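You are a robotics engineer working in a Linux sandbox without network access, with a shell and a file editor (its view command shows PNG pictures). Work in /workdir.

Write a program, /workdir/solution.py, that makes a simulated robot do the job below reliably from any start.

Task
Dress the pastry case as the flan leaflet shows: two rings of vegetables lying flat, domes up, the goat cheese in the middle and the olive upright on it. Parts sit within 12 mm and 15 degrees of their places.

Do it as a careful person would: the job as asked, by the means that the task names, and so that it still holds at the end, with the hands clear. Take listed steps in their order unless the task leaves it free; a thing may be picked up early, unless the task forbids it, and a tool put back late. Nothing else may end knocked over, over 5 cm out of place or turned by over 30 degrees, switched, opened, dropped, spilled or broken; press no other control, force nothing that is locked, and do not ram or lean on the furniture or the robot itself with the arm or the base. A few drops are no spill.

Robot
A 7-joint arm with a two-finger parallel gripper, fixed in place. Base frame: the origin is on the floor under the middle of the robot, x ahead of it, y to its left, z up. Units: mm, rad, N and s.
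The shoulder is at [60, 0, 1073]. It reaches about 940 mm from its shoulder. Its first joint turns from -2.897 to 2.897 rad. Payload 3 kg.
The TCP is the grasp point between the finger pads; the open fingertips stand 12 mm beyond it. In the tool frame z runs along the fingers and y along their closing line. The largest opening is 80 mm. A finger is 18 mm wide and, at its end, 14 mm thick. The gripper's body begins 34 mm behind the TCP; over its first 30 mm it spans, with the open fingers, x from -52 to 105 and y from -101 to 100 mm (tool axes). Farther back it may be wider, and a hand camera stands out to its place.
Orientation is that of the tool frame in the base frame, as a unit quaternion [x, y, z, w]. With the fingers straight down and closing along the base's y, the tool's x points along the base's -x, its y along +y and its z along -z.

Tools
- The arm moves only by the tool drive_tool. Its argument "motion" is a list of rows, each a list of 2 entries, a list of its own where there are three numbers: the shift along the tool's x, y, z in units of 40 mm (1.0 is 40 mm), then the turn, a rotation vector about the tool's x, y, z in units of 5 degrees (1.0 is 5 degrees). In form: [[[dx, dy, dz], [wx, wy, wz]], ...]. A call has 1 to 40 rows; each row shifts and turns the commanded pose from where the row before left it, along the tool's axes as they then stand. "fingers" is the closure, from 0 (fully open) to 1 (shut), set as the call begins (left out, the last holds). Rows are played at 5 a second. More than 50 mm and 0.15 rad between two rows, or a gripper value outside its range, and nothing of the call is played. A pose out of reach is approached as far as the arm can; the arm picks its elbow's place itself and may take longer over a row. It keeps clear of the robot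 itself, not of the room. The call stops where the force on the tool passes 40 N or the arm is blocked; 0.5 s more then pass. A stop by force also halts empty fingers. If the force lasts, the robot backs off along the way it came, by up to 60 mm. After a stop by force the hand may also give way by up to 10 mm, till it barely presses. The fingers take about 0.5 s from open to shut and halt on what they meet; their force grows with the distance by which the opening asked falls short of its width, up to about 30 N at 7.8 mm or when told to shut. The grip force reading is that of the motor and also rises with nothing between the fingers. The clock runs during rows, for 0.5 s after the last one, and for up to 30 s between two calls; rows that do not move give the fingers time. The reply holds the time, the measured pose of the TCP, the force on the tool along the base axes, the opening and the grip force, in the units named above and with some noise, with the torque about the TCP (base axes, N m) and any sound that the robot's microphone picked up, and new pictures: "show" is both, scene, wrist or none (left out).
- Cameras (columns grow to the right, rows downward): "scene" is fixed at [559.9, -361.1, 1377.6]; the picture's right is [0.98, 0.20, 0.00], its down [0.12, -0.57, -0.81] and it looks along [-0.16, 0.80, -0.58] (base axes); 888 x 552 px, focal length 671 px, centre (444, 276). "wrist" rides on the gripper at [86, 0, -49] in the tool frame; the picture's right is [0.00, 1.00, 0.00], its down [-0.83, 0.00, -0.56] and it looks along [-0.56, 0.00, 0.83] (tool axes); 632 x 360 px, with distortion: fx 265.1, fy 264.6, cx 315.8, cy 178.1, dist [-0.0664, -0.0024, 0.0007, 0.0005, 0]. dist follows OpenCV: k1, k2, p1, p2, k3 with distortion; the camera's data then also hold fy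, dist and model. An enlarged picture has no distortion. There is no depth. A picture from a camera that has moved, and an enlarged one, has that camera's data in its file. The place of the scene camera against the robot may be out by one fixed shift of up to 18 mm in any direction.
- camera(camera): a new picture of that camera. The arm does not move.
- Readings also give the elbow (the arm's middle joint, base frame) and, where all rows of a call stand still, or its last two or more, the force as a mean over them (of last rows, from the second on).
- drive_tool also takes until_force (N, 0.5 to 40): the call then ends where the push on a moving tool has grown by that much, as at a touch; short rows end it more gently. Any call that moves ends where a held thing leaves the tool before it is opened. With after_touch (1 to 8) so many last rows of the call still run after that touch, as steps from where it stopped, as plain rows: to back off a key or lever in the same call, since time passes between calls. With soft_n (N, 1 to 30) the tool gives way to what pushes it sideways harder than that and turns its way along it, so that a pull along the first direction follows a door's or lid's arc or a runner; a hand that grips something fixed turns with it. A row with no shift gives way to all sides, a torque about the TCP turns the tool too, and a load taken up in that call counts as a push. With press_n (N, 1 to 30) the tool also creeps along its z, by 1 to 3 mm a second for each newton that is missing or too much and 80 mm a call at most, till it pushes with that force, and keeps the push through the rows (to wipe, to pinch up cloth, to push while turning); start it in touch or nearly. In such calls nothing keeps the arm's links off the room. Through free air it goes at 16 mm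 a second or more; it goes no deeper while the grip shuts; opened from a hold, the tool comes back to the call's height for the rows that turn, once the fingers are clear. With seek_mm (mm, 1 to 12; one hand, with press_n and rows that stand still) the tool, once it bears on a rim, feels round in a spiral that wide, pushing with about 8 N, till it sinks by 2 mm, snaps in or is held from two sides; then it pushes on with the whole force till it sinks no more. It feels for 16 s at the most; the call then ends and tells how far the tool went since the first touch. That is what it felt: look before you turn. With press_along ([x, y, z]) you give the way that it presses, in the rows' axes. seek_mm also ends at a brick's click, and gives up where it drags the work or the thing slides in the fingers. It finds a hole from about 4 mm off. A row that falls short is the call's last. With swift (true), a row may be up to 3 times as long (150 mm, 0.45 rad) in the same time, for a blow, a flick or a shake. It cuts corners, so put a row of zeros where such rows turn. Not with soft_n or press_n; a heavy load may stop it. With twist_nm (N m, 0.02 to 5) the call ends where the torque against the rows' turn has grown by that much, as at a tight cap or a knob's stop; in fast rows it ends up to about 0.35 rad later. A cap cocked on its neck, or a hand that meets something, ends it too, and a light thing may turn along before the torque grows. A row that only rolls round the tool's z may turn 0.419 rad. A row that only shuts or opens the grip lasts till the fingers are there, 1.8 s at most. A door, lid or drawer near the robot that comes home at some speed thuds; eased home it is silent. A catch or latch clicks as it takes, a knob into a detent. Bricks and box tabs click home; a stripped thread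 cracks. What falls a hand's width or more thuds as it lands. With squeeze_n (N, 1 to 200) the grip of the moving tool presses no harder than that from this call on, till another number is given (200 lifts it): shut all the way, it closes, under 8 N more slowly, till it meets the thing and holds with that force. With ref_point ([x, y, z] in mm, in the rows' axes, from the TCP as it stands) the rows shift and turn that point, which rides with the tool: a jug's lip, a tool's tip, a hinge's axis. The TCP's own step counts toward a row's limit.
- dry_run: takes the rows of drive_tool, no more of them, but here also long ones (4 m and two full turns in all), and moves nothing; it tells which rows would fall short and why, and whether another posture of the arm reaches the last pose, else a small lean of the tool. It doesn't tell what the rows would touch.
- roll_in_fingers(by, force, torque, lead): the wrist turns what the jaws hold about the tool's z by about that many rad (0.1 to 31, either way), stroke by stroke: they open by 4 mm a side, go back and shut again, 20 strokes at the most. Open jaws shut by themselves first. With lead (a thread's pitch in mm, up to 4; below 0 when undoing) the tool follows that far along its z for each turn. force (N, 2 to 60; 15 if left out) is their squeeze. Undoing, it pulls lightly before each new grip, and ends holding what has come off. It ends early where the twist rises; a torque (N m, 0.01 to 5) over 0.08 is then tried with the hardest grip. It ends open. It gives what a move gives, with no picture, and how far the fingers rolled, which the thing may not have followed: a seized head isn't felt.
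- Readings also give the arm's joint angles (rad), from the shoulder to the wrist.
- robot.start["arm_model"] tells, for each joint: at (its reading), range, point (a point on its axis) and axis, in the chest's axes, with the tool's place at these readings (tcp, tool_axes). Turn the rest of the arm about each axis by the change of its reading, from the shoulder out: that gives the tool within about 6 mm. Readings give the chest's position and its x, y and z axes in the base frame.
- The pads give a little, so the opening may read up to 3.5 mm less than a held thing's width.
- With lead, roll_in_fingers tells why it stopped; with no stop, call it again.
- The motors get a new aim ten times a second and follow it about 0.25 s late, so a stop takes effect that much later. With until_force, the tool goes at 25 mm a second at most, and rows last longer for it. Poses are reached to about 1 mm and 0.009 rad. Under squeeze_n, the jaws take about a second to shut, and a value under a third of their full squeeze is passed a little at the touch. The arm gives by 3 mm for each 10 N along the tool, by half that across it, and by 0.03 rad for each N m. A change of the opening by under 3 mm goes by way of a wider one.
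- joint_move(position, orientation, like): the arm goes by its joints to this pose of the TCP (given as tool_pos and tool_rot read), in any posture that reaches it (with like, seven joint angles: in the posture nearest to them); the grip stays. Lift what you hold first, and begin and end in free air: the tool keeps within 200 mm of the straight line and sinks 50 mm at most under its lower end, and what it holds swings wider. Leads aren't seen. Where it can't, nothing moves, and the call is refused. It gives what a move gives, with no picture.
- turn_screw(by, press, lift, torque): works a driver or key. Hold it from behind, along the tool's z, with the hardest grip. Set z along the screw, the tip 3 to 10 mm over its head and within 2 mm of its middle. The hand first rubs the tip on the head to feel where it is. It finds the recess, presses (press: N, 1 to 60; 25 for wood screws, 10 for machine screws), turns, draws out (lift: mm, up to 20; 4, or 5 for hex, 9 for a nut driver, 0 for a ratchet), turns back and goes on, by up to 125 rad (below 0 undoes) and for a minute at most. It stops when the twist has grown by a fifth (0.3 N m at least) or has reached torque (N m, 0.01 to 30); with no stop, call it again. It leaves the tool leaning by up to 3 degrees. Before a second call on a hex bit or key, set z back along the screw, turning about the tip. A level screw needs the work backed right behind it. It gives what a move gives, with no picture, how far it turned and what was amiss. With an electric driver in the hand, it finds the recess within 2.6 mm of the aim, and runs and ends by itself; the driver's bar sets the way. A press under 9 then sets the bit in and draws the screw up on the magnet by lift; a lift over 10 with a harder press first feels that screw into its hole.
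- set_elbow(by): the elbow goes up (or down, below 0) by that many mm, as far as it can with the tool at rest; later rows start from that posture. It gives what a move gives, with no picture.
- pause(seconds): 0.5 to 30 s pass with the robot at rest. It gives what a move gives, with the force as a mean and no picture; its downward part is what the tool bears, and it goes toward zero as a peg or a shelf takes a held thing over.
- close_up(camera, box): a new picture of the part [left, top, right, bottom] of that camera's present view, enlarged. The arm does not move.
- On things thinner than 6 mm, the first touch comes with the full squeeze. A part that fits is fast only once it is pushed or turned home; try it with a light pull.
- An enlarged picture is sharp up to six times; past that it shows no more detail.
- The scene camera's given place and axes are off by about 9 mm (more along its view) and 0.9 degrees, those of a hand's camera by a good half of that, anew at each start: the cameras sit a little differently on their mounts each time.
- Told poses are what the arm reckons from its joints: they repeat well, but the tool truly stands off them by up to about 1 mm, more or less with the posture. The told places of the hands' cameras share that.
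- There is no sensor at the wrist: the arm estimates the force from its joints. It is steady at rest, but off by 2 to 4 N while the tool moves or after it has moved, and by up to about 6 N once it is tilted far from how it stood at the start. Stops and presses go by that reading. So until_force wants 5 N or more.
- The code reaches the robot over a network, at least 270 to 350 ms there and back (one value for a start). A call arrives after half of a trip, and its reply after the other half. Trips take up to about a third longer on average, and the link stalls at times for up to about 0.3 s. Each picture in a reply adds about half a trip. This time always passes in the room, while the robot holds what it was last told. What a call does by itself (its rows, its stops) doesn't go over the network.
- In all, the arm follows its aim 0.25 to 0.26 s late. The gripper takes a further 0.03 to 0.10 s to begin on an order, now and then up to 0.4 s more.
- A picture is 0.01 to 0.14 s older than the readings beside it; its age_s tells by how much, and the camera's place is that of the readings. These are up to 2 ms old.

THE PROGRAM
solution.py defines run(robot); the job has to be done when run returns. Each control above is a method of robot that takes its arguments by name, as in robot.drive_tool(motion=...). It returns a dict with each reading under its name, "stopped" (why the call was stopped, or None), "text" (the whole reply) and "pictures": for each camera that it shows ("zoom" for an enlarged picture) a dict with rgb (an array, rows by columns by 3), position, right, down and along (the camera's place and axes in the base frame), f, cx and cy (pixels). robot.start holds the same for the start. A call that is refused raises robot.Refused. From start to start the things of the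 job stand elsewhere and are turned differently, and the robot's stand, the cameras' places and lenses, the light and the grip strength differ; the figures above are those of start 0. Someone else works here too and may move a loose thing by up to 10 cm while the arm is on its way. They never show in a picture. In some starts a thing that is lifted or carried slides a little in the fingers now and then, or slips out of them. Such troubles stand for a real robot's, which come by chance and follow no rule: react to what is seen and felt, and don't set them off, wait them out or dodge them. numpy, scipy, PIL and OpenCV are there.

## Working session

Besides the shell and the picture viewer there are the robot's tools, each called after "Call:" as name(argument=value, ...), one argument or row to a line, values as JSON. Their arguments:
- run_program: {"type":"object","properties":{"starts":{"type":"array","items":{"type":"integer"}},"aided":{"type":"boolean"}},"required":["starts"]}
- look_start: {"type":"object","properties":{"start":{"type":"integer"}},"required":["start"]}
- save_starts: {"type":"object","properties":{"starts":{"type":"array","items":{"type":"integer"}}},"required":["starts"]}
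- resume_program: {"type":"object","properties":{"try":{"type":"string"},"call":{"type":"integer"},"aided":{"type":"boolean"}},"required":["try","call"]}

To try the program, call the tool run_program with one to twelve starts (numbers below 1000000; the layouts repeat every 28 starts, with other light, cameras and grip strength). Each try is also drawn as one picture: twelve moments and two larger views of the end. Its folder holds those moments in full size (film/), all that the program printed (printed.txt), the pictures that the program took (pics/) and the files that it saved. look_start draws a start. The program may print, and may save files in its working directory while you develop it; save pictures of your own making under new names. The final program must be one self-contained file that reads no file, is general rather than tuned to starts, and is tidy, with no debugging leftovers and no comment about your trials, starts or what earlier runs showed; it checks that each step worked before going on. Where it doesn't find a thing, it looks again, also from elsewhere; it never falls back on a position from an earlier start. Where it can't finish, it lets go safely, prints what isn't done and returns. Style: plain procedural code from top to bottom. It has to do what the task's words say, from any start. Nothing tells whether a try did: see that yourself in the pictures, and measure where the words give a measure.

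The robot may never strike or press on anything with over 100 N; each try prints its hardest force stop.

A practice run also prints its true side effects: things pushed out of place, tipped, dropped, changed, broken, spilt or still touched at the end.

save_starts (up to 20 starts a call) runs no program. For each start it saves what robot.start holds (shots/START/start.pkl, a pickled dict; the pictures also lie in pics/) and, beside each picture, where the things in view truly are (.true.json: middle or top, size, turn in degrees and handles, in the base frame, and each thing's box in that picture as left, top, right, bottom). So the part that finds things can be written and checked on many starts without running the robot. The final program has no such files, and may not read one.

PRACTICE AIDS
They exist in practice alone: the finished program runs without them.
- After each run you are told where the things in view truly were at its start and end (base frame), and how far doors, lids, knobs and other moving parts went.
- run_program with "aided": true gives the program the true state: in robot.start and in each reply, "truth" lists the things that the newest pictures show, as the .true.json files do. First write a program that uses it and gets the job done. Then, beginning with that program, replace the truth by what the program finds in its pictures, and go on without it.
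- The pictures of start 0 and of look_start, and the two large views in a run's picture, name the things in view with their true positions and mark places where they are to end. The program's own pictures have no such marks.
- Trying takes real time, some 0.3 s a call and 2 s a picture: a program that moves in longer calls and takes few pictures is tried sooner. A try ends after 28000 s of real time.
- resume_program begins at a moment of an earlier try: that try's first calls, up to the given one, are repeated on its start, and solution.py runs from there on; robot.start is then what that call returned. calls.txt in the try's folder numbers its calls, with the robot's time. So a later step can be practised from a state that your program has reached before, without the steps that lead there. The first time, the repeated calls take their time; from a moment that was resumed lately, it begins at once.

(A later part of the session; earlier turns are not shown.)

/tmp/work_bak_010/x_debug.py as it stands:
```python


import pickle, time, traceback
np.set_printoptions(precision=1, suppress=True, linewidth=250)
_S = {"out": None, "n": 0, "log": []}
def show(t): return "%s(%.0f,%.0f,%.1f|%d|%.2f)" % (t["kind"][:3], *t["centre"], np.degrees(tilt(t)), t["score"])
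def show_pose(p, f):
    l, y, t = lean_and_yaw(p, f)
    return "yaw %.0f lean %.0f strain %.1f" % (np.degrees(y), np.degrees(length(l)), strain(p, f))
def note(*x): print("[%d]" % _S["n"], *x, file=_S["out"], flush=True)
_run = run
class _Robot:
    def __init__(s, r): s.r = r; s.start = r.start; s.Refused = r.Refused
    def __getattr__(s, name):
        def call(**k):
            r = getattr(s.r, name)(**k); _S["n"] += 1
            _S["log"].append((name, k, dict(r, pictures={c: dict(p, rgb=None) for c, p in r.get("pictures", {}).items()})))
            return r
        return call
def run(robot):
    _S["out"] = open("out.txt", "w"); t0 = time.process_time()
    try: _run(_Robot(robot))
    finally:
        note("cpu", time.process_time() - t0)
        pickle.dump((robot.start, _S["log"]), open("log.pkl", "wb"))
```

```bash
cd /workdir/work && cat > lg.sh <<'EOF'
#!/bin/bash
# lg.sh run from to
awk -v a=$2 -v b=$3 '{n=substr($1,2)+0} n>=a&&n<=b' /workdir/runs/$1/out.txt | awk '!(/release/ && p~/release/){print} {p=$0}' | sed 's/ strain 0.0//; s/: the force on the tool changed.*/ FORCE/; s/ over [0-9.]* gap 6.0 open 6.0//' | cut -c1-${4:-150}
EOF
chmod +x lg.sh; ./lg.sh 012_start4 0 60 200 | grep -v stock; ./lg.sh 012_start4 146 195
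```

```text
[9] table cas(505,378,771.0|0|0.27) [504.5 382.7 745. ] [874.5 334.5] -44.92 0.039 leaflet 0.81
[19] mount [-2.4 -1.  -5.4] [-16.9  -0.    0.6] [770.9]
[19] table cas(508,381,787.9|0|0.51) [508.2 382.3 761.9] [855.  328.5] -44.88 0.038 leaflet 0.73
[37] mount [-1.7 -0.6 -5.8] [-15.3  -2.8   0.3] [770.8]
[37] table cas(509,381,787.8|0|0.53) [508.5 381.3 761.8] [856.5 328.5] -44.88 0.036 leaflet 0.71
[39] case cas(508,381,787.8|0|0.44) [-0.5 -0.5  0. ]
[39] in case 1 | 20
[39] === place 0 tomato try 0 clock 77.3
[39] grip tom(405,542,772.3|0|0.93) cost -4.8 yaw 45 lean 0
[41] grip tom(405,542,772.3|0|0.91) cost -6.0 yaw 60 lean 0
[43] grip tom(405,543,772.3|0|0.89) cost -6.3 yaw 60 lean 0
[47] shut 37.4 3.7 [0.0, -0.2, 0.9]
[49] held 0.48 -> 0.60 [ 0.5 -0.   4.3] [-0.6  0.   1.2] turn 5
[49] release cost -12.1 gap 5.0 room 3.0 miss 0.0 lift 0.0 flat -0 slant 0 yaw 120 lean 0
[50] drive 10 [ 0.   0.2 -1.9] stopped in row 10: the held thing left the tool; the commanded pose is now the measured one
[50] LOST OR MISSED [576.2 314.  811.7] 20.7
[54] case cas(509,381,787.8|0|0.58) [ 0.5 -0.   0. ]
[54] in case 1 | 20
[60] searched [576.2 314.  770.8] oni(480,163,765.9|33|0.87) tom(567,325,781.3|0|0.96) oni(723,340,770.4|0|0.90) oni(638,199,770.4|0|0.80) 20
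[60] === place 0 tomato try 1 clock 120.7
[60] grip tom(567,325,781.3|0|0.96) cost -4.8 yaw 135 lean 0
[146] case cas(508,381,787.8|0|0.42) [-0.3 -0.   0. ]
[146] in case 1 | 20
[146] === place 4 courgette try 0 clock 287.0
[146] grip cou(512,642,758.4|0|0.85) cost -3.3 yaw 60 lean 8
[147] drive 11 [-0.2 -0.1 -2. ] None
[148] grip cou(512,642,758.4|0|0.89) cost -4.4 yaw 52 lean 8
[150] grip cou(512,642,758.4|0|0.85) cost -4.8 yaw 53 lean 8
[154] shut 36.7 4.5 [-1.9, 1.4, 0.3]
[156] held 0.23 -> 0.60 [ 0.1 -0.  12. ] [ 0.6 -0.  -2.5] turn -1
[156] release cost -10.2 gap 5.0 room 3.0 miss 4.5 lift 0.0 flat -7 slant 0 yaw 15 lean 7
[158] held 0.73 -> 0.75 [ 0.7 -0.   9.5] [ 0.4 -0.   0. ] turn 0
[160] case cas(520,389,787.8|0|0.25) [11.8  7.9  0. ]
[162] case cas(509,381,787.8|0|0.42) [ 0.1 -0.1  0. ]
[162] in case 1 | 19
[162] release cost -10.4 gap 4.3 room 3.0 miss 2.8 lift 0.0 flat -7 slant 0 yaw 10 lean 7
[164] held 0.78 -> 0.82 [ 0.7 -0.   9.5] [0.3 0.  0.1] turn 1
[166] case cas(523,380,787.8|0|0.31) [14.7 -1.2  0. ]
[168] case cas(508,381,787.8|0|0.32) [-0.3 -0.1  0. ]
[170] case cas(508,382,787.8|0|0.33) [-0.7  0.9  0. ]
[170] in case 1 | 19
[170] release cost -10.5 gap 4.3 room 3.0 miss 2.8 lift 0.0 flat -7 slant 0 yaw 10 lean 7
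[172] held 0.78 -> 0.82 [ 0.7 -0.   9.5] [0.3 0.  0.1] turn 1
[174] case cas(523,380,787.8|0|0.31) [14.5 -0.6  0. ]
[176] case cas(508,381,787.8|0|0.32) [-0.1 -0.2  0. ]
[178] case cas(508,382,787.8|0|0.32) [-0.7  0.9  0. ]
[178] in case 1 | 19
[178] release cost -10.6 gap 4.4 room 3.0 miss 2.8 lift 0.0 flat -7 slant 0 yaw 10 lean 7
[180] held 0.76 -> 0.82 [ 0.7 -0.   9.5] [0.  0.  0.5] turn 0
[182] case cas(523,380,787.8|0|0.31) [14.3 -1.2  0. ]
[184] case cas(508,381,787.8|0|0.32) [-0.6 -0.1  0. ]
[186] case cas(508,381,787.8|0|0.32) [-0.8  0.3  0. ]
[186] in case 1 | 19
[186] release cost -10.6 gap 4.4 room 3.0 miss 2.8 lift 0.0 flat -7 slant 0 yaw 10 lean 7
[188] down [-1.3  0.8  0.5] [-1.0, 0.8, 3.0] 36.7
[193] case cas(508,381,787.8|0|0.30) [-0.4  0.3  0. ]
[195] case cas(508,381,787.8|0|0.35) [-0.5 -0.2  0. ]
[195] in case 1 | 20
[195] === place 5 courgette try 0 clock 380.2
[195] grip cou(383,655,770.4|0|0.91) cost -4.8 yaw 38 lean 0
```

```bash
cd /workdir; ls; ls work; ls runs | tail -30; wc -l work/p*.py; cat work/build.sh
```

```text
pics
runs
shots
solution.py
start0
work
base.py
build.sh
d.py
e1.py
e10.py
e11.py
e12.py
e13.py
e14.py
e15.py
e16.py
e17.py
e18.py
e19.py
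e2.py
e20.py
e21.py
e22.py
e23.py
e24.py
e25.py
e26.py
e27.py
e28.py
e29.py
e3.py
e30.py
e31.py
e32.py
e4.py
e5.py
e6.py
e7.py
e8.py
e9.py
job010.pkl
leaf.png
leaf.py
leafb.png
lg.sh
lib.py
m0.png
m12.png
m4.png
m8.png
mont.py
mount0.pkl
mount10.pkl
mount12.pkl
mount13.pkl
mount3.pkl
mount4.pkl
mount6.pkl
mount8.pkl
mount9.pkl
mounts.pkl
o1.txt
o2.txt
p1_head.py
p2_see.py
p3_cal.py
p4_room.py
p5_parts.py
p6_arm.py
p7_plan.py
p8_main.py
prof.py
rp.py
sub.py
summ.py
t.png
t2.png
things0.pkl
things10.pkl
things12.pkl
things13.pkl
things3.pkl
things4.pkl
things6.pkl
things8.pkl
things9.pkl
tile.py
x_debug.py
x_stage1.py
005_start5
005_start6
005_start7
005_start8
006_start1
007_start1
007_start11
007_start7
008_start6
009_start0
009_start10
009_start12
009_start13
009_start3
009_start4
009_start6
009_start8
009_start9
010_start6
011_start1
011_start6
011_start8
012_start0
012_start1
012_start2
012_start3
012_start4
012_start5
012_start7
012_start9
  150 work/p1_head.py
  210 work/p2_see.py
   85 work/p3_cal.py
   95 work/p4_room.py
  153 work/p5_parts.py
  160 work/p6_arm.py
   99 work/p7_plan.py
  373 work/p8_main.py
    1 work/prof.py
 1326 total
#!/bin/bash
cd /workdir/work
if [ "$1" = final ]; then cat p[0-9]_*.py | grep -v '#D$' > ../solution.py; else cat p[0-9]_*.py x_debug.py > ../solution.py; fi
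python -c "import ast;ast.parse(open('/workdir/solution.py').read())"; wc -l ../solution.py
```

```bash
cd /workdir/work; cat p1_head.py p2_see.py
```

```text
"""Dress the pastry case as the flan leaflet shows. Lengths are in mm, angles in rad."""
import cv2
import numpy as np
from scipy import ndimage, optimize
from scipy.spatial.transform import Rotation

UP = np.array([0.0, 0.0, 1.0])

# ---------------------------------------------------------------- the things

# The leaflet's steps: kind, ring radius, angles in degrees (90 is the far side).
RECIPE = [("tomato", 96.0, (0, 90, 180, 270)),
          ("courgette", 96.0, (30, 120, 210, 300)),
          ("aubergine", 96.0, (60, 150, 240, 330)),
          ("onion", 49.5, (90, 210, 330)),
          ("mushroom", 49.5, (30, 150, 270)),
          ("cheese", 0.0, (0,)),
          ("olive", 0.0, (0,))]
COUNT = {kind: len(angles) for kind, _, angles in RECIPE}
# The inner ring is laid a little wide, so that the fingers can bring the cheese in.
FINGER_ROOM = {"onion": 2.5, "mushroom": 2.5}
DOMES = ("tomato", "mushroom")


def disc(radius, height):
    return np.array([(radius - 0.9, 0), (radius, 0.9), (radius, height - 0.9), (radius - 0.9, height)])


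def dome(radius, height, skirt):
    t = np.linspace(0, 1.5, 9)
    return np.vstack([(radius, 0), np.c_[radius * np.cos(t), skirt + (height - skirt) * np.sin(t)]])


# Every part is a solid of revolution: (radius, height) pairs from its underside up. The case is its rim.
PROFILE = {"tomato": dome(20, 21, 4), "courgette": disc(19, 17), "aubergine": disc(20, 17),
           "onion": disc(17, 17), "mushroom": dome(17, 18, 3), "cheese": disc(20, 16),
           "olive": np.array([(5.0, 0), (8.5, 5), (8.5, 15), (5.0, 20)]),
           "case": np.array([(134.0, 0.0)])}
RADIUS = {kind: p[:, 0].max() for kind, p in PROFILE.items()}
HEIGHT = {kind: p[:, 1].max() for kind, p in PROFILE.items()}
FACE_RADIUS = {"courgette": 17.3, "aubergine": 18.2, "onion": 16.0, "cheese": 19.7}
# Sheen makes a thing look smaller than it is, by this much all round.
SHEEN = {"tomato": 0.45, "courgette": 0.35, "aubergine": 0.45, "onion": 0.65, "cheese": 0.3, "olive": 0.7}
# The mix of brightness, redness and blueness in which a thing, or its cut face, stands out from what is round it.
CONTRAST = {"tomato": (0, 0.8, 0), "courgette": (-0.4, -0.7, -0.2), "aubergine": (-0.4, 0, 0.4),
            "onion": (-0.15, 0.3, 0.8), "mushroom": (-0.7, 0.4, 0.4), "cheese": (0, -1.0, 2.0),
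            "olive": (-0.4, 0, 0.2), "case": (0.3, -3.0, -1.6)}
FACE_CONTRAST = {"courgette": (0.8, 0, 0), "aubergine": (0.8, 0, 0), "onion": (0.6, 0, 0.6),
                 "cheese": (0.7, -0.5, 1.2)}
CASE_WALL = np.array([(118.0, -26.0), (137.0, -26.0), (137.0, 0.0), (127.5, 0.0)])
RIM_OVER_FILLING = 17.0
FILLING_OVER_BOARD = 9.0
BOARD_SIZE = (857.0, 327.0)
BOARD_THICKNESS = 12.0
LEAFLET_WIDTH = 426.0
LEAFLET_LEAN = np.radians(30)

# ---------------------------------------------------------------- the robot

SHOULDER = np.array([60.0, 0.0, 1073.0])
UPPER_ARM, FOREARM = 326.6, 392.8
CAMERA_AT = np.array([86.0, 0.2, -49.2])
CAMERA_AXES = np.array([[0, 1, 0], [-0.8269, 0, -0.5623], [-0.5623, 0, 0.8269]])
FINGERTIP = 12.0
STILL = [[0, 0, 0], [0, 0, 0]]
SQUEEZE = 4.0
TOUCH = 7.0


# ---------------------------------------------------------------- geometry

def unit(v):
    return v / (np.linalg.norm(v, axis=-1, keepdims=True) + 1e-12)


def turn(rotvec):
    return Rotation.from_rotvec(rotvec).as_matrix()


def heading(angle):
    return np.stack([np.cos(angle), np.sin(angle), np.zeros_like(angle)], -1)


def bearing(v):
    return np.arctan2(v[..., 1], v[..., 0])


def wrap(angle):
    return (angle + np.pi) % (2 * np.pi) - np.pi


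def length(v):
    return np.linalg.norm(v, axis=-1)


def combinations(*choices):
    """Every combination of the choices, as one flat array for each."""
    return [column.ravel() for column in np.meshgrid(*choices, indexing="ij")]


def angle_between(a, b):
    return np.arccos(np.clip(np.sum(a * b, axis=-1), -1, 1))


def ramp(x, low, high):
    return np.clip((x - low) / (high - low), 0, 1)


def across(axis):
    """Two unit vectors square to the axis and to each other."""
    x, y, z = axis * (1 if axis[2] >= 0 else -1)
    return np.array([[1 - x * x / (1 + z), -x * y / (1 + z), -x], [-x * y / (1 + z), 1 - y * y / (1 + z), -y]])


def part(kind, centre, axis=UP):
    return {"kind": kind, "centre": np.array(centre, float), "axis": np.array(axis, float), "score": 0.0}


def surface(thing, count=48):
    """Points on the rings of a thing's profile."""
    profile = PROFILE[thing["kind"]]
    t = np.arange(count) * 2 * np.pi / count
    ring = np.c_[np.cos(t), np.sin(t)] @ across(thing["axis"])
    lift = (profile[:, 1] - HEIGHT[thing["kind"]] / 2)[:, None, None] * thing["axis"]
    return (thing["centre"] + profile[:, 0, None, None] * ring + lift).reshape(-1, 3)


def solid_distance(points, centre, axis, section):
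    """Distance from a solid of revolution with this convex, anticlockwise section; below 0 inside."""
    along = (points - centre) @ axis
    radial = np.sqrt(np.maximum(np.sum((points - centre) ** 2, axis=-1) - along ** 2, 0))
    normals = unit(np.roll(section, -1, axis=0) - section)[:, ::-1] * [1, -1]
    return np.max(np.stack([radial, along], -1) @ normals.T - np.sum(normals * section, axis=1), axis=-1)


def thing_distance(points, thing):
    profile = PROFILE[thing["kind"]] - [0, HEIGHT[thing["kind"]] / 2]
    section = np.vstack([(-9, profile[0, 1]), profile, (-9, profile[-1, 1])])
    return solid_distance(points, thing["centre"], thing["axis"], section)


def overlap(a, b):
    """Whether two parts would take up the same room."""
    def core(thing):
        return np.vstack([thing["centre"], 0.4 * thing["centre"] + 0.6 * surface(thing, 12)])

    return length(a["centre"] - b["centre"]) < 36 and min(
        thing_distance(core(a), b).min(), thing_distance(core(b), a).min()) < -1.0




# ---------------------------------------------------------------- pictures

def make_view(picture, tool=None, width=80.0):
    """A picture with its camera; with the tool's pose, the fingers are masked out."""
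    view = {"rgb": cv2.GaussianBlur(picture["rgb"].astype(np.float32), (0, 0), 0.6),
            "told": (np.array(picture["position"], float),
                     Rotation.from_matrix([picture["right"], picture["down"], picture["along"]]).as_matrix()),
            "focal": np.array([picture["f"], picture.get("fy", picture["f"])]),
            "middle": np.array([picture["cx"], picture["cy"]]),
            "dist": picture.get("dist", np.zeros(5)), "tool": tool, "width": width}
    aim_view(view, np.zeros(6))
    return view


def aim_view(view, mount):
    """Correct the camera's told pose by the error of its mount (shift and turn, camera axes)."""
    place, axes = view["told"]
    view["place"] = place + mount[:3] @ axes
    view["axes"] = turn(mount[3:]).T @ axes
    hidden = np.ones(view["rgb"].shape[:2], np.uint8)
    hidden[2:-2, 2:-2] = 0
    if view["tool"] is not None:
        tcp, frame = view["tool"]
        slack = 1.0 if mount.any() else 8.0
        for side in (-1, 1):
            for sections in (((12, 0, 15), (-6, 0, 15)), ((-6, 8, 16), (-24, 16, 27), (-45, 10, 27))):
                corners = [(x * (10 + slack), side * (view["width"] / 2 + y), z + dz * slack)
                           for z, near, far in sections for y in (near - slack, far + slack)
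                           for x in (-1, 1) for dz in (-1, 1)]
                pixels = project(view, tcp + np.array(corners) @ frame.T)
                cv2.fillConvexPoly(hidden, cv2.convexHull(np.rint(pixels).astype(np.int32)), 1)
    view["free"] = 1.0 - hidden.astype(np.float32)


def project(view, points):
    q = (points - view["place"]) @ view["axes"].T
    xy = q[..., :2] / np.maximum(q[..., 2:], 1.0)
    x, y = xy[..., 0], xy[..., 1]
    r2 = np.minimum(x * x + y * y, 3.2)
    k1, k2, p1, p2, _ = view["dist"]
    skew = np.stack([2 * p1 * x * y + p2 * (r2 + 2 * x * x), p1 * (r2 + 2 * y * y) + 2 * p2 * x * y], -1)
    bent = xy * (1 + k1 * r2 + k2 * r2 * r2)[..., None] + np.clip(skew, -0.02, 0.02)
    return np.clip(bent * view["focal"] + view["middle"], -2000, 3000)


def sample(view, points):
    """Colours at a 2-D array of points in the room, and which of them are in sight."""
    pixels = project(view, points).astype(np.float32)
    return (cv2.remap(view["rgb"], pixels, None, cv2.INTER_LINEAR),
            cv2.remap(view["free"], pixels, None, cv2.INTER_LINEAR) > 0.99)


def shades(rgb):
    """Brightness, redness and blueness of colours, all as logarithms."""
    log = np.log(rgb + 6)
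    return np.stack([log[..., 1], log[..., 0] - log[..., 1], log[..., 2] - log[..., 1]], -1)


def likeness(kind, rgb):
    """How well each colour could belong to the outside of that kind of thing, from 0 to 1."""
    _, red, blue = np.moveaxis(shades(rgb), -1, 0)
    magenta, peak = red + blue, rgb.max(-1)
    if kind == "tomato":
        return ramp(red, 0.5, 0.8) * ramp(blue, 0.15, -0.05)
    if kind == "courgette":
        return ramp(red, 0.18, 0.03) * ramp(blue, -0.1, -0.3) * ramp(peak, 200, 150)
    if kind == "aubergine":
        purple = ramp(magenta, -0.1, 0.1) * ramp(red, 0.05, 0.2) * ramp(blue, -0.45, -0.25)
        mirrored_filling = ramp(red, -0.02, 0.05) * ramp(red, 0.26, 0.18) * ramp(blue, -0.58, -0.46)
        return np.maximum(purple, 0.7 * mirrored_filling) * ramp(peak, 150, 100)
    if kind == "onion":
        return ramp(magenta, 0.08, 0.25) * ramp(red, 0.03, 0.12) * ramp(blue, -0.25, -0.05) * ramp(peak, 40, 70)
    if kind == "mushroom":
        return ramp(magenta, -0.25, -0.08) * ramp(red, 0.14, 0.24) * ramp(red, 0.72, 0.6) * ramp(blue, 0.02, -0.08)
    if kind == "cheese":
        return ramp(red - blue, 0.6, 0.35) * ramp(abs(magenta), 0.25, 0.15) * ramp(blue, 0.2, 0.1) * ramp(peak, 35, 60)
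    if kind == "olive":
        return ramp(peak, 110, 60) * ramp(blue, -0.45, -0.2) * ramp(red, 0.65, 0.5)
    if kind == "case":
        return ramp(red + 0.55 * blue, 0.04, -0.08) * ramp(peak, 45, 75)
    if kind == "paper":
        return ramp(abs(red), 0.2, 0.12) * ramp(abs(blue), 0.22, 0.12) * ramp(peak, 70, 110)
    return ramp(red, 0.03, 0.08) * ramp(red, 0.65, 0.55) * ramp(blue, -0.03, -0.1) * ramp(red + 0.55 * blue, -0.14, -0.08)


def face_likeness(kind, rgb):
    """The same for the cut face of a round, which glare may turn white."""
    _, red, blue = np.moveaxis(shades(rgb), -1, 0)
    if kind == "courgette":
        colour = ramp(red, 0.2, 0.1) * ramp(blue, -0.08, -0.2)
    elif kind == "aubergine":
        colour = ramp(red, 0.0, 0.08) * ramp(blue, -0.08, -0.2)
    elif kind == "onion":
        colour = ramp(red + blue, 0.04, 0.16) * ramp(blue, -0.12, -0.02)
    else:
        colour = ramp(red - blue, 0.35, 0.22) * ramp(abs(red + blue), 0.2, 0.12)
    return np.maximum(colour * ramp(rgb.max(-1), 50, 80), 0.55 * ramp(rgb.min(-1), 190, 220))


# ---------------------------------------------------------------- fitting outlines

FREE = np.diag([7.0, 7.0, 2.0, 0.11, 0.11, 0.11])
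LEVEL = FREE[:2]


def outline(view, thing):
    """Points on the edges that this camera sees of the thing, their outward directions, and which bound a cut face."""
    kind, count = thing["kind"], 160 if thing["kind"] == "case" else 48
    points = surface(thing, count)
    rays = points - view["place"]
    sight = unit(thing["centre"] - view["place"]) if kind != "case" else -UP
    flat = (rays @ across(sight).T) / np.maximum(rays @ sight, 1.0)[:, None]
    order = cv2.convexHull((flat * 1000).astype(np.float32), returnPoints=False)[:, 0]
    order = np.append(order, order[0])
    run = np.append(0, np.cumsum(length(np.diff(flat[order], axis=0)) + 1e-9))
    at = (np.arange(count) + 0.5) / count * run[-1]
    i = np.searchsorted(run, at) - 1
    tangents = points[order[i + 1]] - points[order[i]]
    spots = points[order[i]] + tangents * ((at - run[i]) / (run[i + 1] - run[i]))[:, None]
    middles = np.tile(thing["centre"], (count, 1))
    cut = np.zeros(count, bool)
    if kind in FACE_RADIUS:
        face = thing["axis"] * -np.sign(thing["axis"] @ sight) * HEIGHT[kind] / 2
        side = (spots - thing["centre"]) @ unit(face) < HEIGHT[kind] / 2 - 2
        ring = FACE_RADIUS[kind] * heading(np.arange(40) * np.pi / 20)[:, :2] @ across(thing["axis"])
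        spots = np.vstack([spots[side], thing["centre"] + face + ring])
        tangents = np.vstack([tangents[side], np.cross(ring, face)])
        middles = np.vstack([middles[side], thing["centre"] + face + 0 * ring])
        cut = np.arange(len(spots)) >= side.sum()
    outward = unit(np.cross(spots - view["place"], tangents))
    return spots, outward * np.sign(np.sum(outward * (spots - middles), axis=1))[:, None], cut


def screened(view, thing, spots):
    """Which of the thing's points lie behind the board, the case's wall or another part."""
    hidden = np.zeros(len(spots), bool)
    job = view.get("job")
    if job is None or thing["kind"] == "case":
        return hidden
    rays = unit(view["place"] - spots)
    steps = spots[:, None] + rays[:, None] * np.arange(3, 60, 3)[:, None]
    hidden |= np.any(steps[..., 2] < ground(job, steps, 1.0) - 2.5, axis=1)
    hidden |= np.any(solid_distance(steps, job["case"]["centre"], UP, CASE_WALL) < -1.0, axis=1)
    for other in job["things"]:
        apart = other["centre"] - thing["centre"]
        if length(apart) < 65 and (abs(apart[2]) > 13 or length(apart) > 0.65 * (RADIUS[other["kind"]] + RADIUS[thing["kind"]])):
            hidden |= np.any(thing_distance(steps, other) < 1.0, axis=1)
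    return hidden


def find_edges(view, thing, reach):
    """Search across the outline for the thing's edges: points, directions, offsets, strengths, mm a pixel."""
    kind, (spots, outward, cut) = thing["kind"], outline(view, thing)
    pixel = length(thing["centre"] - view["place"]) / view["focal"][0]
    # From close by, the onion's outermost ring looks like a part of its skin.
    inset = SHEEN.get(kind, 0.0) + cut * (kind == "onion") * np.interp(pixel, (0.4, 1.2), (1.1, 0.0))
    spots = spots - inset[:, None] * outward
    step = max(pixel / 2, reach / 24)
    half = int(np.ceil(reach / step)) + 2
    offsets = np.arange(-half, half + 1) * step
    rgb, seen = sample(view, spots[:, None] + np.arange(-half - 6, half + 7)[:, None] * step * outward[:, None])
    signal, colour = shades(rgb) @ CONTRAST[kind], likeness(kind, rgb)
    if cut.any():
        signal[cut], colour[cut] = shades(rgb[cut]) @ FACE_CONTRAST[kind], face_likeness(kind, rgb[cut])
    strength = (ramp(signal[:, 3:-9] - signal[:, 9:-3], 0.06, 0.28) * (seen[:, 2:-10] & seen[:, 10:-2])
                * np.maximum(colour[:, :-12], colour[:, 3:-9]))
    slope = length(rgb[:, 7:-5] - rgb[:, 5:-7]) * (signal[:, 5:-7] > signal[:, 7:-5])
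    strength[:, 1:-1] *= (slope[:, 1:-1] >= slope[:, :-2]) & (slope[:, 1:-1] > slope[:, 2:])
    preference = np.exp(-0.5 * (offsets / (half * step)) ** 2) * np.sqrt(slope)
    best = 1 + np.argmax((strength * preference)[:, 1:-1], axis=1)
    line = np.arange(len(spots))
    before, peak, after = slope[line, best - 1], slope[line, best], slope[line, best + 1]
    found = offsets[best] + step * np.clip((after - before) / (2 * (2 * peak - before - after) + 1e-6), -0.5, 0.5)
    keep = seen[:, half + 2:half + 11].all(axis=1) & ~screened(view, thing, spots)
    return spots[keep], outward[keep], found[keep], ramp(strength[line, best], 0.1, 0.7)[keep], pixel


def edge_equations(view, thing, reach):
    """Normal equations for the thing's shift and turn, and how many of its outline's points lie on edges."""
    spots, outward, found, strength, pixel = find_edges(view, thing, reach)
    noise = 0.3 + 0.4 * pixel + (1.5 if thing["kind"] == "case" else 0.0)
    weight = strength / (1 + (found / max(reach / 2.5, noise)) ** 2) ** 2 / noise ** 2
    rows = np.c_[outward, np.cross(spots - thing["centre"], outward), found]
    # Blur and sheen shift all edges of one picture alike, so their common offset counts for little.
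    common = weight @ rows
    normal = (rows.T * weight) @ rows - np.outer(common, common) / (weight.sum() + 1 / (0.45 + 0.15 * pixel) ** 2)
    return normal, np.sum(strength * np.exp(-0.5 * (found / (1.5 * noise)) ** 2)), len(spots)


def in_sight(view, thing):
    return sample(view, surface(thing, 24)[None])[1].mean() > (0.06 if thing["kind"] == "case" else 0.45)


def fit(views, thing, reaches, freedom):
    """A copy of the thing, moved till its outline lies on the edges; freedom lists the shifts and turns allowed."""
    thing = dict(thing, score=0.0)
    views = sorted((view for view in views if in_sight(view, thing)),
                   key=lambda view: length(view["place"] - thing["centre"]))[:6]
    moved = np.zeros(len(freedom))
    for reach in reaches if views else ():
        normal, agreeing, count = map(sum, zip(*(edge_equations(view, thing, reach) for view in views)))
        step = np.linalg.solve(freedom @ normal[:6, :6] @ freedom.T + np.eye(len(freedom)),
                               freedom @ normal[:6, 6] - moved)
        moved, change = moved + step, step @ freedom
        thing["centre"] = thing["centre"] + change[:3]
        thing["axis"] = turn(np.clip(change[3:], -0.25, 0.25)) @ thing["axis"]
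        thing["score"] = agreeing / max(count, 24)
    return thing
```

```bash
cd /workdir/work; cat p3_cal.py p4_room.py p5_parts.py
```

```text
# ---------------------------------------------------------------- the hand camera's mount

def plane(centre, angle, half, step):
    """A level grid of points round the centre; its columns run along the heading."""
    u, v = np.meshgrid(np.arange(-half[0], half[0] + step / 2, step), np.arange(-half[1], half[1] + step / 2, step))
    return centre + u[..., None] * heading(angle) + v[..., None] * heading(angle + np.pi / 2)


def speckle(view, grid, keep):
    """The fine dark pattern that the camera sees on a grid with 0.5 mm steps."""
    rgb, seen = sample(view, grid)
    grey = np.log(rgb[..., 1] + 10)
    fine = cv2.GaussianBlur(grey, (0, 0), 4.0) - cv2.GaussianBlur(grey, (0, 0), 1.3)
    return np.clip(fine, 0, 0.04) * ndimage.binary_erosion(seen, iterations=8) * keep


def sighting(view, spot):
    """A camera's told place and axes, and its line of sight to the spot in its own axes."""
    return np.vstack([*view["told"], view["axes"] @ (spot - view["place"])])


def match_patches(views, centre, reach):
    """Pairs of sightings of the same patch of the filling, each with its height over the filling."""
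    grid = plane(centre, 0.0, (150, 150), 0.5)
    maps = [speckle(view, grid, length(grid - centre) < 105).astype(np.float32) for view in views]
    size, span = (70 if reach > 10 else 44), int(reach * 2)
    pairs = []
    for i, j in zip(*np.triu_indices(len(views), 1)):
        for row, col in zip(*combinations((190, 300, 410), (190, 300, 410))):
            patch = maps[i][row - size:row + size + 1, col - size:col + size + 1]
            area = maps[j][row - size - span:row + size + span + 1, col - size - span:col + size + span + 1]
            if patch.std() < 1e-4 or area.std() < 1e-4:
                continue
            score = cv2.matchTemplate(area, patch, cv2.TM_CCOEFF_NORMED)
            y, x = np.unravel_index(score.argmax(), score.shape)
            if score[y, x] < (0.25 if reach > 10 else 0.45) or not (0 < x < 2 * span and 0 < y < 2 * span):
                continue
            shift = [k - span + (c - a) / (2 * (2 * b - a - c) + 1e-9)
                     for k, (a, b, c) in ((x, score[y, x - 1:x + 2]), (y, score[y - 1:y + 2, x]))]
            pairs.append((sighting(views[i], grid[row, col]),
                          sighting(views[j], grid[row, col] + 0.5 * np.append(shift, 0)), 0.0))
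    return pairs


def match_parts(views, things, filling):
    """Pairs of sightings of the same flat-lying part, each with its height over the filling."""
    pairs = []
    for thing in things:
        fits = [(view, fit([view], thing, [5, 3, 2], LEVEL)) for view in views if in_sight(view, thing)]
        seen = [sighting(view, found["centre"]) for view, found in fits if found["score"] > 0.5]
        pairs += [(a, b, thing["centre"][2] - filling) for skip in (1, 3) for a, b in zip(seen, seen[skip:])]
    return pairs


def solve_mount(pairs, guess, scale):
    """The mount's error and the filling's height that make paired sightings meet; also how many then do."""
    first, second, heights = map(np.array, zip(*pairs))

    def landing(x, seen):
        start = seen[:, 0] + x[:3] @ seen[:, 1:4]
        way = np.einsum("ni,nij->nj", seen[:, 4] @ turn(x[3:6]).T, seen[:, 1:4])
        return (start + way * ((x[6] + heights - start[:, 2]) / way[:, 2])[:, None])[:, :2]

    def misfit(x):
        return np.append(landing(x, first) - landing(x, second), x[:6] / ([10.0] * 3 + [0.01] * 3))

    for softness in (4 * scale, scale):
        guess = optimize.least_squares(misfit, guess, loss="cauchy", f_scale=softness,
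                                       x_scale=[1, 1, 1, 0.003, 0.003, 0.003, 1]).x
    return guess, np.sum(length(landing(guess, first) - landing(guess, second)) < 2.0)


def calibrate(views, centre):
    """The mount's error with the filling's height, and the sightings that show it; None where they disagree."""
    guess = np.append(np.zeros(6), centre[2])
    for reach in (32, 12, 5, 4):
        for view in views:
            aim_view(view, guess[:6])
        pairs = match_patches(views, np.append(centre[:2], guess[6]), reach)
        if len(pairs) < 12:
            return None
        guess, meeting = solve_mount(pairs, guess, max(reach / 8, 1.0))
    return (guess, pairs) if meeting >= 30 else None


# ---------------------------------------------------------------- the case, the board and the leaflet

def mosaic(views, grid, kind):
    """The likeness to a kind on a grid, as a mean over the views that see each point."""
    total, count = np.zeros(grid.shape[:2]), np.zeros(grid.shape[:2])
    for view in views:
        rgb, seen = sample(view, grid)
        total += likeness(kind, rgb) * seen
        count += seen
    return (total / np.maximum(count, 1)).astype(np.float32)


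def spot_case(views, around, half, heights):
    """The yellow disc of the case's size that stands out best, and how well it does."""
    radius = np.hypot(*np.mgrid[-160:161:5, -160:161:5])
    inner, outer = (radius > 100) & (radius < 130), (radius > 138) & (radius < 160)
    core = radius <= 100
    kernel = 0.8 * inner / inner.sum() + 0.2 * core / core.sum() - outer / outer.sum()
    best = (0.0, None)
    for height in heights:
        grid = plane(np.append(around[:2], height), 0.0, (half, half), 5.0)
        score = cv2.filter2D(mosaic(views, grid, "case"), -1, kernel, borderType=cv2.BORDER_CONSTANT)
        if score.max() > best[0]:
            best = (score.max(), grid[np.unravel_index(score.argmax(), score.shape)])
    return best


def spun(image, angle):
    """A map as it looks in axes turned by the angle about its middle."""
    rows, columns = image.shape
    matrix = cv2.getRotationMatrix2D(((columns - 1) / 2, (rows - 1) / 2), np.degrees(angle), 1.0)
    return cv2.warpAffine(image, matrix, (columns, rows))


def edge_pair(profile, step, apart):
    """A rising edge before the middle and a falling one after it, so far apart: strength and both places."""
    at = (np.arange(len(profile)) - (len(profile) - 1) / 2) * step
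    gap = at[None] - at[:, None]
    score = (profile[:, None] - profile[None]) * ((abs(gap - apart) < 4 + 0.025 * apart) & (at[:, None] < 0) & (at[None] > 0))
    i, j = np.unravel_index(score.argmax(), score.shape)
    return score[i, j], at[i], at[j]


def find_board(views, centre, angle, swings, step):
    """The board as a rectangle of paler wood round the centre; its angle is that of its long sides."""
    grid = plane(centre, angle, (640, 400), step)
    slopes, count = np.zeros((2,) + grid.shape[:2], np.float32), np.zeros(grid.shape[:2])
    for view in views:
        rgb, seen = sample(view, grid)
        wood = ndimage.binary_erosion(seen & (likeness("wood", rgb) > 0.5), iterations=int(5 / step + 0.5))
        pale = cv2.GaussianBlur(np.log(rgb[..., 2] + 6), (0, 0), 1.0)
        slopes += np.clip(np.array(np.gradient(pale)) / step, -0.02, 0.02) * wood
        count += wood
    slopes = (slopes / np.maximum(count, 1)).astype(np.float32)
    trials = [(*edge_pair(spun(slopes[0] * np.cos(s) - slopes[1] * np.sin(s), s).sum(axis=1), step, BOARD_SIZE[1]), s)
              for s in swings]
    strength, front, back, swing = max(trials)
    band = slice(int((400 + front + 10) / step), int((400 + back - 10) / step))
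    lengthwise = spun(slopes[1] * np.cos(swing) + slopes[0] * np.sin(swing), swing)[band].sum(axis=0)
    _, left, right = edge_pair(lengthwise, step, BOARD_SIZE[0])
    angle += swing
    axes = np.array([heading(angle), heading(angle + np.pi / 2), UP])
    return {"centre": centre + np.array([left + right, front + back, 0]) / 2 @ axes, "angle": angle, "axes": axes,
            "half": np.array([right - left, back - front]) / 2, "score": strength * step / (right - left)}


def find_leaflet(views, board):
    """The middle of the leaflet's foot and its direction: a long edge from wood to paper behind the board."""
    centre = board["centre"] + (board["half"][1] + 170) * board["axes"][1] - BOARD_THICKNESS * UP
    maps = [mosaic(views, plane(centre, board["angle"], (520, 220), 4.0), kind) for kind in ("wood", "paper")]
    strip = np.repeat([1.0, 0.0], 5)[:, None] * np.ones(int(LEAFLET_WIDTH / 4))
    best = {"score": -1.0}
    for swing in np.radians(np.arange(-35, 36)):
        wood, paper = (cv2.filter2D(spun(image, swing), -1, kernel / strip.sum(), borderType=cv2.BORDER_CONSTANT)
                       for image, kernel in zip(maps, (strip, 1 - strip)))
        score = wood * paper
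        if score.max() > best["score"]:
            grid = plane(centre, board["angle"] + swing, (520, 220), 4.0)
            best = {"score": score.max(), "foot": grid[np.unravel_index(score.argmax(), score.shape)],
                    "angle": board["angle"] + swing}
    return best


def in_case(job, points):
    return length((points - job["case"]["centre"])[..., :2]) < CASE_WALL[-1, 0]


def ground(job, points, slack=0.0):
    """The height of the table, the board or the filling under each point; slack widens the board."""
    board = job["board"]
    on_board = np.all(abs((points - board["centre"]) @ board["axes"][:2].T) < board["half"] + slack, axis=-1)
    return np.where(in_case(job, points), job["case"]["centre"][2] - RIM_OVER_FILLING,
                    board["centre"][2] - BOARD_THICKNESS * ~on_board)


# ---------------------------------------------------------------- finding the parts

# The share of its outline that a well-seen part shows.
SURE = {"tomato": 0.78, "courgette": 0.74, "aubergine": 0.7, "onion": 0.72, "mushroom": 0.76, "cheese": 0.68,
        "olive": 0.72}


def tilt(thing):
    """The angle by which a part is off lying flat or standing upright."""
    return np.arccos(np.clip(thing["axis"][2] if thing["kind"] in DOMES else abs(thing["axis"][2]), -1, 1))


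def flat_at(kind, spot, height):
    return part(kind, np.append(spot[:2], height + HEIGHT[kind] / 2))


def supports(job, kind, spot):
    """The heights of the level surfaces on which a part near this spot may stand."""
    heights = set(ground(job, spot + 10 * heading(np.arange(8) * np.pi / 4)).tolist())
    heights.update(thing["centre"][2] + HEIGHT[thing["kind"]] / 2 for thing in job["things"]
                   if thing["kind"] in FACE_RADIUS and tilt(thing) < 0.1 and length((thing["centre"] - spot)[:2]) < 25
                   and ((kind, thing["kind"]) == ("olive", "cheese") or spot[2] > thing["centre"][2] + 10))
    return sorted(heights)


def resting_poses(job, kind, spot):
    """The usual poses of a part near this spot: flat, or leaning on an edge of the board."""
    board = job["board"]
    poses = [flat_at(kind, spot, height) for height in supports(job, kind, spot)]
    offset = (spot - board["centre"]) @ board["axes"][:2].T
    for i in np.flatnonzero(abs(abs(offset) - board["half"] - 10) < 25):
        outward = board["axes"][i] * np.sign(offset[i])
        poses.append(part(kind, np.append(spot[:2], board["centre"][2] + HEIGHT[kind] / 2 - 4), unit(UP + outward / 2)))
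    return poses


def fallen_poses(job, kind, spot):
    """The poses of a part near this spot that has rolled over or lies propped on something."""
    heights = supports(job, kind, spot)
    ways = heading(job["board"]["angle"] + np.arange(6) * np.pi / 3)
    if kind in DOMES:
        poses = [dict(flat_at(kind, spot, height), axis=-UP) for height in heights]
    else:
        poses = [part(kind, np.append(spot[:2], height + RADIUS[kind]), way)
                 for height in heights for way in heading(job["board"]["angle"] + np.arange(6) * np.pi / 6)]
    if kind != "olive":
        poses += [part(kind, np.append(spot[:2], heights[-1] + 19), unit(UP + 0.8 * way)) for way in ways]
    if in_case(job, spot):
        poses.append(flat_at(kind, spot, heights[0] + 17))
    return poses


def best_fit(views, poses, reach):
    """The best of the fits that start from these poses."""
    rough = sorted((fit(views, start, [reach, (reach + 6) / 2, 6, 4, 3], LEVEL) for start in poses),
                   key=lambda found: -found["score"])
    if rough[0]["score"] < 0.1:
        return rough[0]
    return max((fit(views, start, [6, 4, 3, 2.5, 2, 2], FREE) for start in rough[:3]), key=lambda found: found["score"])


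def settle(job, views, thing):
    """Set a fitted part exactly flat on its surface where the pictures allow it, and never below that surface."""
    flats = [flat_at(thing["kind"], thing["centre"], height) for height in supports(job, thing["kind"], thing["centre"])]
    flat = max((fit(views, start, [4, 2.5, 2, 2], LEVEL) for start in flats), key=lambda found: found["score"])
    allowance = 0.15 * ramp(tilt(thing), 0.3, 0.15) * ramp(abs(flat["centre"][2] - thing["centre"][2]), 9, 5) + 0.02
    if flat["score"] > thing["score"] - allowance:
        return flat
    points = surface(thing)
    return dict(thing, centre=thing["centre"] + max(np.max(ground(job, points, -2.0) - points[:, 2]), 0) * UP)


def locate(job, views, kind, spot, known=()):
    """The best fit of a part of this kind near the spot."""
    found = best_fit(views, resting_poses(job, kind, spot) + list(known), 8 if known else 18)
    if 0.25 < found["score"] < SURE[kind] or (kind == "olive" and found["score"] > 0.25):
        fallen = best_fit(views, fallen_poses(job, kind, found["centre"]), 8)
        if fallen["score"] > found["score"] + 0.02:
            found = fallen
    return settle(job, views, found) if found["score"] > 0.25 else found


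def shows(view, thing):
    """Whether this view shows the part clearly about where it is thought to be; glare can blot it out."""
    return fit([view], thing, [4, 2.5, 2], LEVEL)["score"] > SURE[thing["kind"]] - 0.22


def follow(job, views, thing):
    """The best fit of a known part about where it was."""
    views = [view for view in views if shows(view, thing)] or views
    if tilt(thing) < 0.01:
        found = fit(views, thing, [4, 3, 2], LEVEL)
        if found["score"] > SURE[thing["kind"]]:
            return found
    return locate(job, views, thing["kind"], thing["centre"], [thing])


def candidates(job, views, kind, centre, half):
    """Spots where the colours suggest a part of this kind, the likeliest first."""
    grid = plane(centre, job["board"]["angle"], half, 2.0)
    grid[..., 2] = ground(job, grid) + 10
    total, count = np.zeros(grid.shape[:2], np.float32), np.zeros(grid.shape[:2], np.float32)
    for view in views:
        rgb, seen = sample(view, grid)
        signal = (shades(rgb) @ CONTRAST[kind]).astype(np.float32)
        signal[~seen] = signal.max()
        standing_out = cv2.morphologyEx(signal, cv2.MORPH_TOPHAT, np.ones((int(RADIUS[kind]) + 14,) * 2))
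        total += ramp(standing_out, 0.15, 0.4) * likeness(kind, rgb) * seen
        count += seen
    colour = total / np.maximum(count, 1)
    response = cv2.GaussianBlur(colour, (0, 0), RADIUS[kind] / 3) - cv2.GaussianBlur(colour, (0, 0), RADIUS[kind])
    peaks = (response == ndimage.maximum_filter(response, 11)) & (response > 0.03)
    return grid[peaks][np.argsort(-response[peaks])][:3 * COUNT[kind] + 6]


def take_stock(job, views, centre, half):
    """Replace what is known of the parts in a region by what these views show."""
    def inside(thing):
        return np.all(abs((thing["centre"] - centre) @ job["board"]["axes"][:2].T) < half)

    shown = [thing for thing in job["things"] if inside(thing) and any(in_sight(view, thing) for view in views)]
    kept = without(job["things"], *shown)
    found = [follow(job, views, thing) for thing in shown]
    sure = kept + [thing for thing in found if thing["score"] > SURE[thing["kind"]] - 0.1]
    # A part that is seen just where it was needs less proof than a new one.
    ranked = [(thing["score"] + 0.2 * (length(thing["centre"] - old["centre"]) < 6), thing) for thing, old in zip(found, shown)]
    for kind in COUNT:
        if sum(thing["kind"] == kind for thing in sure if any(thing is other for other in found)) >= COUNT[kind]:
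            continue
        for spot in candidates(job, views, kind, centre, np.add(half, 20)):
            if not any(length((thing["centre"] - spot)[:2]) < RADIUS[thing["kind"]] + 5
                       and (thing["kind"], kind) != ("cheese", "olive") for thing in sure):
                thing = locate(job, views, kind, spot)
                ranked.append((thing["score"], thing))
                if thing["score"] > SURE[kind] + 0.05:
                    sure.append(thing)
    for proof, thing in sorted(ranked, key=lambda entry: -entry[0]):
        missing = sum(other["kind"] == thing["kind"] for other in kept) < COUNT[thing["kind"]]
        if proof > SURE[thing["kind"]] - 0.2 * missing and not any(overlap(thing, other) for other in kept):
            kept.append(thing)
    job["things"] = kept


def without(things, *others):
    return [thing for thing in things if not any(thing is other for other in others)]


def nearest(job, kind, spot, within):
    """The known part of this kind that is nearest to the spot, if there is one within that distance."""
    near = [thing for thing in job["things"] if thing["kind"] == kind and length(thing["centre"] - spot) < within]
    return min(near, key=lambda thing: length(thing["centre"] - spot), default=None)
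```

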